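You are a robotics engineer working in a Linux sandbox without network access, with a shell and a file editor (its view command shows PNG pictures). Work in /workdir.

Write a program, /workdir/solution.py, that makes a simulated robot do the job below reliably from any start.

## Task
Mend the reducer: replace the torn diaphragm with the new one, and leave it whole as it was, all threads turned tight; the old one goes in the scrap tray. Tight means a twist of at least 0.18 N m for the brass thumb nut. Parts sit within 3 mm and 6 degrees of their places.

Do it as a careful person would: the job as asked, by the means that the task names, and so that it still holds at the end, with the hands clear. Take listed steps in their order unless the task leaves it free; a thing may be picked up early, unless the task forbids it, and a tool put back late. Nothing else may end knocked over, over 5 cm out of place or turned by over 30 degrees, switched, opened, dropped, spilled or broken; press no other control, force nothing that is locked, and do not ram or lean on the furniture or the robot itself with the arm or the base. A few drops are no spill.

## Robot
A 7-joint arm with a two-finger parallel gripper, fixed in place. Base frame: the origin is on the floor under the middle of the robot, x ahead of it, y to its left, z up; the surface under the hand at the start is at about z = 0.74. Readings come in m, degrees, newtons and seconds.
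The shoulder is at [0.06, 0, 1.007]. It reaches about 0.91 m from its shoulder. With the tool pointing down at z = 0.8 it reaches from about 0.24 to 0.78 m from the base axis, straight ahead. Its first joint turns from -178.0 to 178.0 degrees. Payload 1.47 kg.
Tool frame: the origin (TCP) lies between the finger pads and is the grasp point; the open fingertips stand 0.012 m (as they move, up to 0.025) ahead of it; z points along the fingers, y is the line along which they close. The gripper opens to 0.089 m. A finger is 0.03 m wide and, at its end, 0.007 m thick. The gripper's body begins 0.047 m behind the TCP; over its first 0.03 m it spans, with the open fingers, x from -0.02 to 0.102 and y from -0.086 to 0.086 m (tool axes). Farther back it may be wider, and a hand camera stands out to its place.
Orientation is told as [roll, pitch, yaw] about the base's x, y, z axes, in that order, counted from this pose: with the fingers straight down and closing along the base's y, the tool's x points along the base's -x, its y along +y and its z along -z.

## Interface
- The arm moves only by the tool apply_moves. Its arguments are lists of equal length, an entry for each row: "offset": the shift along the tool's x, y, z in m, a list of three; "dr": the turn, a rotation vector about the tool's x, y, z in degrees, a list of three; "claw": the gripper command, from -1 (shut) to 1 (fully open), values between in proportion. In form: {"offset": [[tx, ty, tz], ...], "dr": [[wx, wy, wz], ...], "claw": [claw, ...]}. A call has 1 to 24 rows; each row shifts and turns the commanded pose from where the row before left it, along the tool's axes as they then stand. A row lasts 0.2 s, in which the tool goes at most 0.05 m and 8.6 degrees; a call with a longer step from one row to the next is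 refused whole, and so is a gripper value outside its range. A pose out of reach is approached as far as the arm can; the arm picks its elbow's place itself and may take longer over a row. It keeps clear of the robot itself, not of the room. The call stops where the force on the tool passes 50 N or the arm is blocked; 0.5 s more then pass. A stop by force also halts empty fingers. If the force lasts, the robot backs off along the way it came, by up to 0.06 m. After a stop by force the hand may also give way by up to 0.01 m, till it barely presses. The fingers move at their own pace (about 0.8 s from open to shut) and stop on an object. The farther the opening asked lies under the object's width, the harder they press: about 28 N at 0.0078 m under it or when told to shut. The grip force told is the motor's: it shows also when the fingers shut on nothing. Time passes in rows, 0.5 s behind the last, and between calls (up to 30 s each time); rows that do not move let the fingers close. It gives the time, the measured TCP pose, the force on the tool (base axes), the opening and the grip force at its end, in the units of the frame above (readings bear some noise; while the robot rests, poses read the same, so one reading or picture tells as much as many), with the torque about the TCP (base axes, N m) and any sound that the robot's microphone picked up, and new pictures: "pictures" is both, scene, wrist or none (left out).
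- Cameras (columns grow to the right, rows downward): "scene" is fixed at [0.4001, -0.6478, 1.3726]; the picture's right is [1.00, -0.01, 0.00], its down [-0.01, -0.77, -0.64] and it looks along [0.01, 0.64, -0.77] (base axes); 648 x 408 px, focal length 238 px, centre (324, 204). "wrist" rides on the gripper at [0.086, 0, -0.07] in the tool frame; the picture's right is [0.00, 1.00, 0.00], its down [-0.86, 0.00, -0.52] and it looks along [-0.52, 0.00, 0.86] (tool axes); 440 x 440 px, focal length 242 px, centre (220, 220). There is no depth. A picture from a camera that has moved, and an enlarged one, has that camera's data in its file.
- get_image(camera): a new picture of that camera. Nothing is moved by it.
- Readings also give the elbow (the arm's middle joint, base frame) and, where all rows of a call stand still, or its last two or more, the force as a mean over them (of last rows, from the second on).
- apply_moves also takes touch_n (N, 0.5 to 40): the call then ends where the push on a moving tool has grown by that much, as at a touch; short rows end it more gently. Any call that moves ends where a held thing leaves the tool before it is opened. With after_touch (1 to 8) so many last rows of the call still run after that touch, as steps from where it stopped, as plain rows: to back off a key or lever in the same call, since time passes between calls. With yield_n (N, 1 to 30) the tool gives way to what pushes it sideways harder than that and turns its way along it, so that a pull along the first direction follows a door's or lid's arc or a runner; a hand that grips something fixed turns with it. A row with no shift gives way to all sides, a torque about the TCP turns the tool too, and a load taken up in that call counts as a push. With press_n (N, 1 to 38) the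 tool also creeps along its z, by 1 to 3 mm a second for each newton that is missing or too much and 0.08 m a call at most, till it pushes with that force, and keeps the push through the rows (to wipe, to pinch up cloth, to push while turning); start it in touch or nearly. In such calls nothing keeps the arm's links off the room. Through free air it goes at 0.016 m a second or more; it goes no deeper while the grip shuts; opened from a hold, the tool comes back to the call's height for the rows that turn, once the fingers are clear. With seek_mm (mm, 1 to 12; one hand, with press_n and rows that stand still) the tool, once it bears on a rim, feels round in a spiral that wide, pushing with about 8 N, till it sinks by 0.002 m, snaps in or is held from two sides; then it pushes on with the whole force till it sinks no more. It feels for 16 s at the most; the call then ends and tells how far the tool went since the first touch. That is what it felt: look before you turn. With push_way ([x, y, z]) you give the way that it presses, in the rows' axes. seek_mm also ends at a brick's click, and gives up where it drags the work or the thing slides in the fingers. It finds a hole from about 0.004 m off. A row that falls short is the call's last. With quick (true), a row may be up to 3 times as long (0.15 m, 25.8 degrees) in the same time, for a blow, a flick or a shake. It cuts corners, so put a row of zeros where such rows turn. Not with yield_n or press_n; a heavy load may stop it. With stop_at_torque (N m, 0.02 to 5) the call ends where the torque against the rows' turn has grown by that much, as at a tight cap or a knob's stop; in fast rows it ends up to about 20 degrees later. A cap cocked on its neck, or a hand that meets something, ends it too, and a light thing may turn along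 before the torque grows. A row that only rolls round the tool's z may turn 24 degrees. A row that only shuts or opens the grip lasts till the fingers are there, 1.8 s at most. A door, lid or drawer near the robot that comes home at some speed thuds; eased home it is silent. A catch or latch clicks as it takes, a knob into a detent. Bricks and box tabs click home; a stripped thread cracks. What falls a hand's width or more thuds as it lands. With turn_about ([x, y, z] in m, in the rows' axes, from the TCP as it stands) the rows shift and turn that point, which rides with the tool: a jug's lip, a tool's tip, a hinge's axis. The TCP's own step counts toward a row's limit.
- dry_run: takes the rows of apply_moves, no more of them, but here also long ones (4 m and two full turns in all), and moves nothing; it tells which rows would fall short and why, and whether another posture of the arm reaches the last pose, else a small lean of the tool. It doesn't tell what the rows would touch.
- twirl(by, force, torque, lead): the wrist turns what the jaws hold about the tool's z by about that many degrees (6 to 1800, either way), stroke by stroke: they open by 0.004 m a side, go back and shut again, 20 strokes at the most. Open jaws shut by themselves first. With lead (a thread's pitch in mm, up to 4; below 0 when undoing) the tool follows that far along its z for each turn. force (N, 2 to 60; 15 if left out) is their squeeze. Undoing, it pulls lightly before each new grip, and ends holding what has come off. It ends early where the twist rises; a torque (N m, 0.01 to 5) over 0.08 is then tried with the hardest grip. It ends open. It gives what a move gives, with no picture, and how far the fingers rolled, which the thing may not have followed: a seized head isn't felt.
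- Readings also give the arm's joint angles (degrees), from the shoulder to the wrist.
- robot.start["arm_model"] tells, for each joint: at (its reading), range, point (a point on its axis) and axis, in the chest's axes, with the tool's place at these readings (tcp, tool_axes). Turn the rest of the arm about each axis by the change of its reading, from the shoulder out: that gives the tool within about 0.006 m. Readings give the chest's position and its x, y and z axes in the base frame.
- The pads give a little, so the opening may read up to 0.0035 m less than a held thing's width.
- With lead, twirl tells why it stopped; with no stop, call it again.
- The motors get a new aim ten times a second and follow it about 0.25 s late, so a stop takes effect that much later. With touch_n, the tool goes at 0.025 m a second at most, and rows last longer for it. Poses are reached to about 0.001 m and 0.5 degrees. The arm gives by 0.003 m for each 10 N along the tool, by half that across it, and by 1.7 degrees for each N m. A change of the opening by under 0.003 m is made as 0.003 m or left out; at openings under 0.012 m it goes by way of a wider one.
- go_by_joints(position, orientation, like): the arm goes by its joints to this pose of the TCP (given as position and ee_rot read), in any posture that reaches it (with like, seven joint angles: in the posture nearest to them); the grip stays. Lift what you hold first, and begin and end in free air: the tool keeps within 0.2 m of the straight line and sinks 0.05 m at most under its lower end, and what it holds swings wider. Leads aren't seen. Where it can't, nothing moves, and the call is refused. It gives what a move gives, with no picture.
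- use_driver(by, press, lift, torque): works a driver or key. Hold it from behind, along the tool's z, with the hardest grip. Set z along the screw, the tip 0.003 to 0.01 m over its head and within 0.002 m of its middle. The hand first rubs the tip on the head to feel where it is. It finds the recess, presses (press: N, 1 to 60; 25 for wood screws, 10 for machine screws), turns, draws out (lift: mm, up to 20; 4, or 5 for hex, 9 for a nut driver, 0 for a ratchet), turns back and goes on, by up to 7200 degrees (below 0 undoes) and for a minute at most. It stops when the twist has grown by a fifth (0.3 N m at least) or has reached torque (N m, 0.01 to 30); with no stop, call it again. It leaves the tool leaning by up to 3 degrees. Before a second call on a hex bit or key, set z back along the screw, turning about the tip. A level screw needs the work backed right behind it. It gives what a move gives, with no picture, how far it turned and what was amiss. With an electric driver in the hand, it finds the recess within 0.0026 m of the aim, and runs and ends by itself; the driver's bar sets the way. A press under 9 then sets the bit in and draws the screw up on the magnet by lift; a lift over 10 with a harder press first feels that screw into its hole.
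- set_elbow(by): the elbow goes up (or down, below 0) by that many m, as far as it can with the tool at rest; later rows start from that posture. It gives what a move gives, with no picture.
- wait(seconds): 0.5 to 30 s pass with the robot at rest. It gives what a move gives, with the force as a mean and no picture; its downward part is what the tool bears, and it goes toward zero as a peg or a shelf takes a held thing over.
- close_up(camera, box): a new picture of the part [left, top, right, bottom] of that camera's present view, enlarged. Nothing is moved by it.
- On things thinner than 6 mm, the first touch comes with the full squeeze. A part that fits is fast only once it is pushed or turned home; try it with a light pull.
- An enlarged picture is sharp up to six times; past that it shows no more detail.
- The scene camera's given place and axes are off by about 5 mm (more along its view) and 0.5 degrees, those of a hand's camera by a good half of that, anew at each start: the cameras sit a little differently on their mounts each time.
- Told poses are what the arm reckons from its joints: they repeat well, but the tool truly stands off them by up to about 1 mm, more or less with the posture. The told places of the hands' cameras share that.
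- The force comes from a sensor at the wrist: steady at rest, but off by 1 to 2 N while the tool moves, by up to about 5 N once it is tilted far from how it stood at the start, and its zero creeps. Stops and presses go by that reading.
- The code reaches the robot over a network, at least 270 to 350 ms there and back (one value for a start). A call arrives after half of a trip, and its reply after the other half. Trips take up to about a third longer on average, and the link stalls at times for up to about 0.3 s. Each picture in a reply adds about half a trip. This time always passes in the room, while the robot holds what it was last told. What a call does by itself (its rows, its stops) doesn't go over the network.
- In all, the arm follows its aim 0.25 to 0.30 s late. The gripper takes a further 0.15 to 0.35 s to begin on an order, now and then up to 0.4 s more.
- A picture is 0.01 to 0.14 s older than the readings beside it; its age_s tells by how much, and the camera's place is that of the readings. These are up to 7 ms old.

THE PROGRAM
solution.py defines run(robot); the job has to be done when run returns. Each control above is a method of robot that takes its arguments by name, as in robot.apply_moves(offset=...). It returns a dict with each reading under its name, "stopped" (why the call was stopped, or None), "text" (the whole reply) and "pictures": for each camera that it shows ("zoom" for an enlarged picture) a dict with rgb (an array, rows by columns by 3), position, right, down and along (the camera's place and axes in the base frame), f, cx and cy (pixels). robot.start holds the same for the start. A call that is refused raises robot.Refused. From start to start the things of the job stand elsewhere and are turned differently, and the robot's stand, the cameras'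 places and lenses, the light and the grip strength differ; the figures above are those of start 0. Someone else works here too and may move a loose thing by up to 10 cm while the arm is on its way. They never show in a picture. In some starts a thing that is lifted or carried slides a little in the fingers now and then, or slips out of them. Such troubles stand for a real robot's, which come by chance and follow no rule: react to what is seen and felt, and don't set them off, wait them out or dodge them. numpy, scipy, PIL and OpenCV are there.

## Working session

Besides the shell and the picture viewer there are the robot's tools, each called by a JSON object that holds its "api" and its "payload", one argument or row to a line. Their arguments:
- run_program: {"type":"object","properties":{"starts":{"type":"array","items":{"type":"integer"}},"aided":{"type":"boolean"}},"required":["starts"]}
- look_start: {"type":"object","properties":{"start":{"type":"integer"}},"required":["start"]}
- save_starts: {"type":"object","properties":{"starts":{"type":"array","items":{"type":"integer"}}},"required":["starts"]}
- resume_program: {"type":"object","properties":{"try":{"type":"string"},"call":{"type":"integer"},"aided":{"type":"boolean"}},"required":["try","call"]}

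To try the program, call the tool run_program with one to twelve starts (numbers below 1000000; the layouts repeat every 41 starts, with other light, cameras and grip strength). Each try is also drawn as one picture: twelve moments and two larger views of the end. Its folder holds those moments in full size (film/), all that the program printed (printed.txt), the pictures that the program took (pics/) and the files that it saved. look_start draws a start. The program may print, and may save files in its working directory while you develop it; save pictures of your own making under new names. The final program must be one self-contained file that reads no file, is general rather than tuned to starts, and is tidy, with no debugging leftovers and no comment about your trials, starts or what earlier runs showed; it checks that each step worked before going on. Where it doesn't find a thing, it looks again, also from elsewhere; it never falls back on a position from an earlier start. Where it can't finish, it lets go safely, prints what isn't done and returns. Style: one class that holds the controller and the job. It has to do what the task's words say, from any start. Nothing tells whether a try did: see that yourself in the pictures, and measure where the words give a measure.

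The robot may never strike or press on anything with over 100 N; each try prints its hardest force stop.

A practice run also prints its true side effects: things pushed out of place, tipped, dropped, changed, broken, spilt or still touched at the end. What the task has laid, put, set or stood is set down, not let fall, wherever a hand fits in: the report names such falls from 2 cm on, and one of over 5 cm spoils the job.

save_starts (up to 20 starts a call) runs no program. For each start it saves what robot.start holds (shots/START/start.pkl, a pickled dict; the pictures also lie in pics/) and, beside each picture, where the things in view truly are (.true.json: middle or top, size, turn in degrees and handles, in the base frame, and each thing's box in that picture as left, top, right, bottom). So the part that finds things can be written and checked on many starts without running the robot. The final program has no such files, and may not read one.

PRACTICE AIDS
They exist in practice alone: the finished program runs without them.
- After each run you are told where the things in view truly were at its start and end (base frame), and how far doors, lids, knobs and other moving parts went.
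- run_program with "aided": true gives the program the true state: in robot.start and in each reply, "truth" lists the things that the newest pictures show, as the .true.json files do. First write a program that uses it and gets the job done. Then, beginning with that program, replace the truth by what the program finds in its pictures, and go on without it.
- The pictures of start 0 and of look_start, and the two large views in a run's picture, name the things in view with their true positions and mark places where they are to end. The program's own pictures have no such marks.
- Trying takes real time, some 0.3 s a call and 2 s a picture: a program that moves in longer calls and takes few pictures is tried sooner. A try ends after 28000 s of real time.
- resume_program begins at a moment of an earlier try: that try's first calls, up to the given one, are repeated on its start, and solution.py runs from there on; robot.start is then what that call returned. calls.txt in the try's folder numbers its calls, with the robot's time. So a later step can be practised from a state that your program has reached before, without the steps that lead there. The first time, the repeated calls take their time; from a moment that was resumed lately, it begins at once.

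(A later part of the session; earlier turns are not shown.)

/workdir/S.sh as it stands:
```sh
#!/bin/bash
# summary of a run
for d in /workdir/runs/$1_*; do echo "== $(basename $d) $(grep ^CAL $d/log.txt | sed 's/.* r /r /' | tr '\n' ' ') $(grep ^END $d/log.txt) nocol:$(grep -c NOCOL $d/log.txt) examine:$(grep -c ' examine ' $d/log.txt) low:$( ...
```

{"api": "run_program", "payload": {
  "starts": [20501,61516,65617,69718,73821,77922,82024,86125]
}}

```text
start 20501: the program ran to its end; ended at 1834 s after 766 calls; force stops 0; side effects: none; picture: runs/046_start20501/film.png
truly, at the start (base frame, m): diaphragm middle [0.741, 0.273, 0.751], turned -88.0 degrees; reducer cover middle [0.723, 0.1, 0.827], turned -90.0 degrees; brass thumb nut middle [0.77, 0.1, 0.817], turned -90.0 degrees; brass thumb nut middle [0.68, 0.152, 0.817], turned -90.0 degrees; brass thumb nut middle [0.68, 0.048, 0.817], turned -90.0 degrees; torn diaphragm middle [0.723, 0.1, 0.809], turned -90.0 degrees
truly, at the end (base frame, m): diaphragm middle [0.724, 0.1, 0.809], turned -90.0 degrees; reducer cover middle [0.722, 0.099, 0.827], turned -90.0 degrees; brass thumb nut middle [0.77, 0.1, 0.817], turned -13.0 degrees; brass thumb nut middle [0.68, 0.152, 0.817], turned 112.0 degrees; brass thumb nut middle [0.68, 0.048, 0.817], turned 112.0 degrees; torn diaphragm middle [0.772, -0.113, 0.755], turned -108.0 degrees; scrap top [0.754, -0.096, 0.744], turned -72.0 degrees; scrap tray middle [0.754, -0.096, 0.757], turned -72.0 degrees; reducer leaflet middle [1.045, 0.02, 0.873], turned -76.0 degrees
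The far thumb nut is tightened to 0.30 N m.
The left thumb nut is tightened to 0.28 N m.
The right thumb nut is tightened to 0.31 N m.
The diaphragm is replaced and the reducer is whole and tight.

start 61516: the program ran to its end; ended at 2074 s after 918 calls; force stops 0; side effects: none; picture: runs/046_start61516/film.png
truly, at the start (base frame, m): diaphragm middle [0.622, -0.319, 0.751], turned 88.0 degrees; reducer cover middle [0.476, -0.476, 0.827], turned -135.0 degrees; brass thumb nut middle [0.509, -0.509, 0.817], turned -135.0 degrees; brass thumb nut middle [0.482, -0.409, 0.817], turned -135.0 degrees; brass thumb nut middle [0.409, -0.482, 0.817], turned -135.0 degrees; scrap top [0.367, -0.649, 0.744], turned -144.0 degrees
truly, at the end (base frame, m): diaphragm middle [0.455, -0.47, 0.809], turned 105.0 degrees; reducer cover middle [0.476, -0.476, 0.827], turned -135.0 degrees; brass thumb nut middle [0.509, -0.509, 0.817], turned 65.0 degrees; brass thumb nut middle [0.482, -0.409, 0.817], turned -6.0 degrees; brass thumb nut middle [0.409, -0.482, 0.817], turned 55.0 degrees; torn diaphragm middle [0.364, -0.653, 0.755], turned -149.0 degrees; scrap top [0.367, -0.649, 0.744], turned -144.0 degrees; scrap tray middle [0.367, -0.649, 0.757], turned -144.0 degrees; reducer leaflet middle [0.673, -0.75, 0.873], turned -151.0 degrees
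Trying again: the spring seat slipped out of the fingers.
Trying again: the spring seat slipped out of the fingers.
The far thumb nut is tightened to 0.30 N m.
The left thumb nut is tightened to 0.31 N m.
The right thumb nut is tightened to 0.30 N m.
The diaphragm is replaced and the reducer is whole and tight.

start 65617: the program ran to its end; ended at 1645 s after 717 calls; force stops 0; side effects: none; picture: runs/046_start65617/film.png
truly, at the start (base frame, m): diaphragm middle [0.404, -0.311, 0.751], turned -160.0 degrees; reducer cover middle [0.476, -0.476, 0.827], turned -135.0 degrees; brass thumb nut middle [0.509, -0.509, 0.817], turned -135.0 degrees; brass thumb nut middle [0.482, -0.409, 0.817], turned -135.0 degrees; brass thumb nut middle [0.409, -0.482, 0.817], turned -135.0 degrees; torn diaphragm middle [0.476, -0.476, 0.809], turned -135.0 degrees; scrap top [0.333, -0.626, 0.744], turned -125.0 degrees
truly, at the end (base frame, m): diaphragm middle [0.475, -0.476, 0.809], turned -135.0 degrees; reducer cover middle [0.475, -0.476, 0.827], turned -135.0 degrees; brass thumb nut middle [0.509, -0.509, 0.817], turned 61.0 degrees; brass thumb nut middle [0.482, -0.409, 0.817], turned 67.0 degrees; brass thumb nut middle [0.409, -0.482, 0.817], turned 52.0 degrees; torn diaphragm middle [0.331, -0.646, 0.755], turned -151.0 degrees; scrap top [0.333, -0.625, 0.744], turned -125.0 degrees; scrap tray middle [0.333, -0.625, 0.757], turned -125.0 degrees; reducer leaflet middle [0.755, -0.612, 0.873], turned -134.0 degrees; temperature sensor middle [0.724, -0.181, 0.765], turned -135.0 degrees
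truly, parts that move: brown carton front top flap turns from 90 (shut) to 0 (open) degrees: 0 at the start, 0 to 0 on the way, 0 at the end; brown carton left top flap turns from 90 (shut) to 0 (open) degrees: 0 at the start, 0 to 0 on the way, 0 at the end
Trying again: the cover slipped out of the fingers.
The far thumb nut is tightened to 0.29 N m.
The left thumb nut is tightened to 0.30 N m.
The right thumb nut is tightened to 0.31 N m.
The diaphragm is replaced and the reducer is whole and tight.

start 69718: the program ran to its end; ended at 1556 s after 674 calls; force stops 0; side effects: none; picture: runs/046_start69718/film.png
truly, at the start (base frame, m): diaphragm middle [0.506, 0.409, 0.751], turned 93.0 degrees; reducer cover middle [0.673, 0.2, 0.827], turned -90.0 degrees; brass thumb nut middle [0.72, 0.2, 0.817], turned -90.0 degrees; brass thumb nut middle [0.63, 0.252, 0.817], turned -90.0 degrees; brass thumb nut middle [0.63, 0.148, 0.817], turned -90.0 degrees; torn diaphragm middle [0.673, 0.2, 0.809], turned -90.0 degrees; scrap top [0.712, 0.008, 0.744], turned -87.0 degrees
truly, at the end (base frame, m): diaphragm middle [0.654, 0.211, 0.809], turned 30.0 degrees; reducer cover middle [0.673, 0.2, 0.827], turned -90.0 degrees; brass thumb nut middle [0.72, 0.2, 0.817], turned 91.0 degrees; brass thumb nut middle [0.63, 0.252, 0.817], turned 103.0 degrees; brass thumb nut middle [0.63, 0.148, 0.817], turned 113.0 degrees; torn diaphragm middle [0.72, -0.006, 0.755], turned -106.0 degrees; scrap top [0.712, 0.008, 0.744], turned -87.0 degrees; scrap tray middle [0.712, 0.008, 0.757], turned -87.0 degrees; reducer leaflet middle [0.974, 0.278, 0.873], turned -99.0 degrees
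The far thumb nut is tightened to 0.33 N m.
The left thumb nut is tightened to 0.30 N m.
The right thumb nut is tightened to 0.29 N m.
The diaphragm is replaced and the reducer is whole and tight.

start 73821: the program ran to its end; ended at 1679 s after 731 calls; force stops 0; side effects: none; picture: runs/046_start73821/film.png
truly, at the start (base frame, m): diaphragm middle [0.707, 0.235, 0.751], turned -169.0 degrees; reducer cover middle [0.673, 0.0, 0.827], turned -90.0 degrees; brass thumb nut middle [0.72, 0.0, 0.817], turned -90.0 degrees; brass thumb nut middle [0.63, 0.052, 0.817], turned -90.0 degrees; brass thumb nut middle [0.63, -0.052, 0.817], turned -90.0 degrees; torn diaphragm middle [0.673, 0.0, 0.809], turned -90.0 degrees; scrap top [0.745, -0.202, 0.744], turned -95.0 degrees
truly, at the end (base frame, m): diaphragm middle [0.653, -0.011, 0.809], turned 150.0 degrees; reducer cover middle [0.674, 0.0, 0.827], turned -90.0 degrees; brass thumb nut middle [0.72, 0.0, 0.817], turned 110.0 degrees; brass thumb nut middle [0.63, 0.052, 0.817], turned 143.0 degrees; brass thumb nut middle [0.63, -0.052, 0.817], turned 104.0 degrees; torn diaphragm middle [0.748, -0.21, 0.755], turned -106.0 degrees; scrap top [0.745, -0.202, 0.744], turned -95.0 degrees; scrap tray middle [0.745, -0.202, 0.757], turned -95.0 degrees; reducer leaflet middle [0.985, -0.023, 0.873], turned -93.0 degrees; temperature sensor middle [0.64, 0.384, 0.765], turned -90.0 degrees
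Trying again: the left thumb nut slipped out of the fingers.
Trying again: the left thumb nut slipped out of the fingers.
The far thumb nut is tightened to 0.31 N m.
The left thumb nut is tightened to 0.31 N m.
The right thumb nut is tightened to 0.31 N m.
The diaphragm is replaced and the reducer is whole and tight.

start 77922: the program ran to its end; ended at 1526 s after 667 calls; force stops 0; side effects: none; picture: runs/046_start77922/film.png
truly, at the start (base frame, m): diaphragm middle [0.663, 0.189, 0.751], turned -155.0 degrees; reducer cover middle [0.673, 0.05, 0.827], turned -90.0 degrees; brass thumb nut middle [0.72, 0.05, 0.817], turned -90.0 degrees; brass thumb nut middle [0.63, 0.102, 0.817], turned -90.0 degrees; brass thumb nut middle [0.63, -0.002, 0.817], turned -90.0 degrees; torn diaphragm middle [0.673, 0.05, 0.809], turned -90.0 degrees; scrap top [0.739, -0.153, 0.744], turned -87.0 degrees
truly, at the end (base frame, m): diaphragm middle [0.654, 0.038, 0.809], turned 150.0 degrees; reducer cover middle [0.673, 0.051, 0.827], turned -90.0 degrees; brass thumb nut middle [0.72, 0.05, 0.817], turned 115.0 degrees; brass thumb nut middle [0.63, 0.102, 0.817], turned 113.0 degrees; brass thumb nut middle [0.63, -0.002, 0.817], turned 110.0 degrees; torn diaphragm middle [0.747, -0.169, 0.755], turned -109.0 degrees; scrap top [0.739, -0.153, 0.744], turned -87.0 degrees; scrap tray middle [0.739, -0.153, 0.757], turned -87.0 degrees; reducer leaflet middle [1.026, -0.024, 0.873], turned -77.0 degrees; temperature sensor middle [0.64, 0.434, 0.765], turned -90.0 degrees
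The far thumb nut is tightened to 0.29 N m.
The left thumb nut is tightened to 0.30 N m.
The right thumb nut is tightened to 0.30 N m.
The diaphragm is replaced and the reducer is whole and tight.

start 82024: the program ran to its end; ended at 1906 s after 822 calls; force stops 0; side effects: none; picture: runs/046_start82024/film.png
truly, at the start (base frame, m): diaphragm middle [0.627, 0.235, 0.751], turned 98.0 degrees; reducer cover middle [0.723, 0.05, 0.827], turned -90.0 degrees; brass thumb nut middle [0.77, 0.05, 0.817], turned -90.0 degrees; brass thumb nut middle [0.68, 0.102, 0.817], turned -90.0 degrees; brass thumb nut middle [0.68, -0.002, 0.817], turned -90.0 degrees; torn diaphragm middle [0.723, 0.05, 0.809], turned -90.0 degrees; scrap top [0.71, -0.153, 0.744], turned -103.0 degrees
truly, at the end (base frame, m): diaphragm middle [0.704, 0.06, 0.809], turned 30.0 degrees; reducer cover middle [0.724, 0.05, 0.827], turned -90.0 degrees; brass thumb nut middle [0.77, 0.05, 0.817], turned -9.0 degrees; brass thumb nut middle [0.68, 0.102, 0.817], turned 117.0 degrees; brass thumb nut middle [0.68, -0.002, 0.817], turned 107.0 degrees; torn diaphragm middle [0.71, -0.158, 0.755], turned -108.0 degrees; scrap top [0.711, -0.153, 0.744], turned -103.0 degrees; scrap tray middle [0.711, -0.153, 0.757], turned -103.0 degrees; reducer leaflet middle [1.076, 0.013, 0.873], turned -103.0 degrees; temperature sensor middle [0.69, 0.434, 0.765], turned -90.0 degrees
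truly, parts that move: brown carton front top flap turns from 90 (shut) to 0 (open) degrees: 0 at the start, 0 to 0 on the way, 0 at the end
Trying again: the new diaphragm slipped out of the fingers.
The far thumb nut is tightened to 0.29 N m.
The left thumb nut is tightened to 0.29 N m.
The right thumb nut is tightened to 0.31 N m.
The diaphragm is replaced and the reducer is whole and tight.

start 86125: the program ran to its end; ended at 1611 s after 690 calls; force stops 0; side effects: none; picture: runs/046_start86125/film.png
truly, at the start (base frame, m): diaphragm middle [0.771, 0.195, 0.751], turned 58.0 degrees; reducer cover middle [0.673, 0.0, 0.827], turned -90.0 degrees; brass thumb nut middle [0.72, 0.0, 0.817], turned -90.0 degrees; brass thumb nut middle [0.63, 0.052, 0.817], turned -90.0 degrees; brass thumb nut middle [0.63, -0.052, 0.817], turned -90.0 degrees; scrap top [0.649, -0.213, 0.744], turned -99.0 degrees
truly, at the end (base frame, m): diaphragm middle [0.654, 0.011, 0.809], turned 30.0 degrees; reducer cover middle [0.674, 0.0, 0.827], turned -90.0 degrees; brass thumb nut middle [0.72, 0.0, 0.817], turned 110.0 degrees; brass thumb nut middle [0.63, 0.052, 0.817], turned 115.0 degrees; brass thumb nut middle [0.63, -0.052, 0.817], turned 80.0 degrees; torn diaphragm middle [0.65, -0.223, 0.755], turned -110.0 degrees; scrap top [0.649, -0.213, 0.744], turned -99.0 degrees; scrap tray middle [0.649, -0.213, 0.757], turned -99.0 degrees; reducer leaflet middle [1.02, -0.014, 0.873], turned -98.0 degrees; temperature sensor middle [0.64, 0.384, 0.765], turned -90.0 degrees
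truly, parts that move: brown carton front top flap turns from 90 (shut) to 0 (open) degrees: 0 at the start, 0 to 0 on the way, 0 at the end; brown carton left top flap turns from 90 (shut) to 0 (open) degrees: 0 at the start, 0 to 0 on the way, 0 at the end
The far thumb nut is tightened to 0.30 N m.
The left thumb nut is tightened to 0.29 N m.
The right thumb nut is tightened to 0.32 N m.
The diaphragm is replaced and the reducer is whole and tight.
```

```bash
cd /workdir; ./S.sh 046; grep -h EXTRA runs/046*/log.txt | cut -c1-220 | head; for d in runs/046*; do grep -oE " j\[-?[0-9]+, -?[0-9]+" $d/log.txt | awk -F', ' 'BEGIN{m=999}{if($2<m)m=$2}END{printf "%s ",m}'; done
```

```text
== 046_start20501 r 0.658  END t 1834.1 nocol:0 examine:1 low:
== 046_start61516 r 0.620  END t 2074.0 nocol:0 examine:14 low:F166 F230 
SLIP c375 spring seat at [-184.3, -58.0, 34.5]  w 0.0
SLIP c451 spring seat at [-213.4, 162.6, 50.4]  w 0.0
== 046_start65617 r 0.619  END t 1644.7 nocol:0 examine:2 low:
SLIP c258 cover at [0.8, -0.4, 109.9]  w 0.0
== 046_start69718 r 0.633  END t 1556.2 nocol:0 examine:1 low:
== 046_start73821 r 0.600  END t 1679.3 nocol:0 examine:5 low:
SLIP c163 left at [-56.0, 45.8, 75.5]  w 0.0
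SLIP c203 left at [-175.6, -112.0, 40.0]  w 0.0
== 046_start77922 r 0.602  END t 1525.4 nocol:0 examine:1 low:
== 046_start82024 r 0.652  END t 1906.1 nocol:0 examine:2 low:
SLIP c421 new diaphragm at [0.5, -1.1, 87.9]  w 0.0113
== 046_start86125 r 0.600  END t 1610.9 nocol:0 examine:1 low:
37 36 43 51 51 38 47 52 
```

```bash
cd /workdir && cat chk.py chk2.py chk3.py
```

```text
import cv2, numpy as np, glob, os, json, re
ends=[];ins=[]
def lab(im,t):
    im=im.copy(); cv2.rectangle(im,(0,0),(150,20),(0,0,0),-1); cv2.putText(im,t,(3,15),0,0.5,(255,255,255),1); return im
for s in range(30,41):
    d=f'runs/035_start{s}'
    f=cv2.imread(d+'/film.png'); ends.append(lab(f[600:1000,760:1160],f'start {s}'))
    # last zoom with much red around brass centre
    best=None
    for p in sorted(glob.glob(d+'/pics/*_zoom.png')):
        im=cv2.imread(p); h=cv2.cvtColor(im,cv2.COLOR_BGR2HSV)
        red=(((h[...,0]<8)|(h[...,0]>172))&(h[...,1]>120)&(h[...,2]>90))
        H,W=red.shape
        c=h[H//3:2*H//3,W//3:2*W//3]
        brass=((c[...,0]>12)&(c[...,0]<35)&(c[...,1]>90)&(c[...,2]>70)).mean()
        if red.mean()>0.12 and brass>0.08: best=(p,im)
    print(s,best[0])
    ins.append(lab(cv2.resize(best[1],(400,400)),f'{s} '+os.path.basename(best[0])[:3]))
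def m(l):
    l=l+[np.zeros_like(l[0])]*(12-len(l)); return np.vstack([np.hstack(l[i:i+4]) for i in (0,4,8)])
cv2.imwrite('pics/ends.png',m(ends)); cv2.imwrite('pics/ins.png',m(ins))
import cv2, numpy as np, glob, json, os
T={32:(0.775,-0.049),35:(0.762,0.002),38:(0.67,-0.04),37:(-0.003,-0.681)}
rows=[]
for s,(x,y) in T.items():
    d=f'runs/035_start{s}'
    c=json.load(open(d+'/pics/000_scene.json'))
    if s==32: print(c)
    p=np.array([x,y,0.76])-np.array(c['position'])
    z=p@np.array(c['along']); u=c['cx']+c['f']*(p@np.array(c['right']))/z; v=c['cy']+c['f']*(p@np.array(c['down']))/z
    r=int(c['f']*0.17/z)
    ims=[]
    for f in sorted(glob.glob(d+'/film/*.png')):
        im=cv2.imread(f); k=im.shape[1]/(2*c['cx'])
        crop=cv2.getRectSubPix(im,(int(2*r*k),int(2*r*k)),(u*k,v*k))
        crop=cv2.resize(crop,(260,260),interpolation=cv2.INTER_CUBIC)
        cv2.putText(crop,f'{s} '+os.path.basename(f)[3:-4],(3,15),0,0.5,(255,255,255),1); ims.append(crop)
    rows.append(np.hstack([ims[i] for i in (0,1,4,6,8,11)]))
cv2.imwrite('pics/tray.png',np.vstack(rows))
import cv2, numpy as np, glob, json, os, sys
T={32:(0.775,-0.049,-99),35:(0.762,0.002,-84)}
ims=[]
for s,(x,y,a) in T.items():
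    d=f'runs/035_start{s}'
    times={int(l.split()[0]):l.split()[1] for l in open(d+'/calls.txt')}
    for f in sorted(glob.glob(d+'/pics/*.json')):
        if 'scene' in f: continue
        c=json.load(open(f)); n=int(os.path.basename(f)[:3])
        def pr(P):
            p=np.array(P)-np.array(c['position']); z=p@np.array(c['along'])
            return np.array([c['cx']+c['f']*(p@np.array(c['right']))/z, c['cy']+c['f']*(p@np.array(c['down']))/z])
        im=cv2.imread(f[:-4]+'png'); u=pr([x,y,0.75])
        if not (0<u[0]<im.shape[1]*1.1 and 0<u[1]<im.shape[0]): continue
        R=np.radians(a); q=[pr([x+0.0825*(i*np.cos(R)-j*np.sin(R)),y+0.0825*(i*np.sin(R)+j*np.cos(R)),0.775]) for i,j in((1,1),(1,-1),(-1,-1),(-1,1))]
        cv2.polylines(im,[np.int32(q)],True,(255,0,255),1)
        im=cv2.resize(im,(320,320)); cv2.putText(im,f'{s} #{n} {times.get(n)}s',(3,15),0,0.5,(0,0,255),2); ims.append(im); print(s,n,times.get(n))
while len(ims)%5: ims.append(np.zeros_like(ims[0]))
cv2.imwrite('pics/tray.png',np.vstack([np.hstack(ims[i:i+5]) for i in range(0,len(ims),5)]))
```

```bash
cd /workdir && cat > chk4.py <<'EOF'
import cv2, numpy as np, glob, os, sys
ims=[]; Z=250
def lab(im,t):
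    im=cv2.resize(im,(Z,Z),interpolation=cv2.INTER_AREA); cv2.rectangle(im,(0,0),(110,18),(0,0,0),-1); cv2.putText(im,t,(3,14),0,0.45,(255,255,255),1); return im
for d in sorted(glob.glob(f'runs/{sys.argv[1]}_start*')):
    s=d.split('start')[1]; best=None
    for p in sorted(glob.glob(d+'/pics/*_zoom.png'),key=lambda p:int(os.path.basename(p).split('_')[0])):
        im=cv2.imread(p); h=cv2.cvtColor(im,cv2.COLOR_BGR2HSV)
        red=(((h[...,0]<8)|(h[...,0]>172))&(h[...,1]>120)&(h[...,2]>90)); H,W=red.shape
        c=h[H//3:2*H//3,W//3:2*W//3]
        if red.mean()>0.12 and ((c[...,0]>12)&(c[...,0]<35)&(c[...,1]>90)&(c[...,2]>70)).mean()>0.08: best=(p,im)
    ims+=[lab(best[1],s+' #'+os.path.basename(best[0]).split('_')[0]),lab(cv2.imread(d+'/film.png')[630:900,870:1140],s+' end')]
while len(ims)%6: ims.append(np.zeros_like(ims[0]))
cv2.imwrite('pics/ins.png',np.vstack([np.hstack(ims[i:i+6]) for i in range(0,len(ims),6)]))
EOF
python3 chk4.py 046
```

```text
(no output)
```

View /workdir/pics/ins.png

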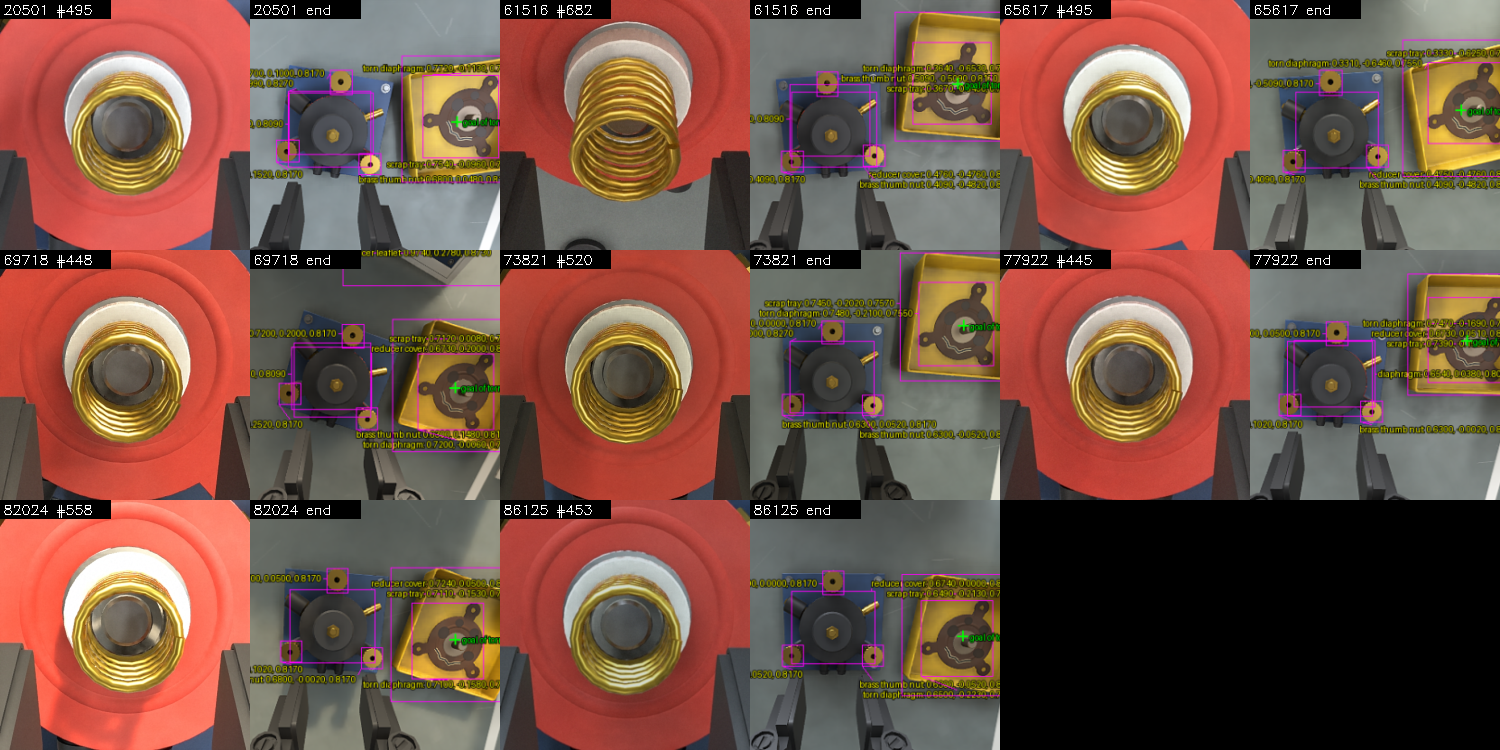

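```bash
cd /workdir && cat mk.sh && ./mk.sh final && wc -l solution.py && awk 'length>120' solution.py | head && cp solution.py solution_v3.py && python3 -m py_compile solution.py && grep -n "print\|open(\|imwrite\|np.save\|truth" solution.py | head -40
```

```text
#!/bin/bash
cd /workdir
if [ "$1" = final ]; then cat src/[a-z]_*.py > solution.py; else cat src/[a-y]_*.py dev.py $1 > solution.py; fi
python3 -c "import ast;ast.parse(open('solution.py').read())" && wc -l solution.py
1735 solution.py
1735 solution.py
1597:        print(f"The {nut.name} is tightened to {highest:.2f} N m.")
1703:                print(f"Trying again: {setback}.")
1726:            print("The diaphragm is replaced and the reducer is whole and tight.")
1729:            print(f"Stopped: {trouble}. Not done: {', '.join(undone) or 'the whole job'}.")
```

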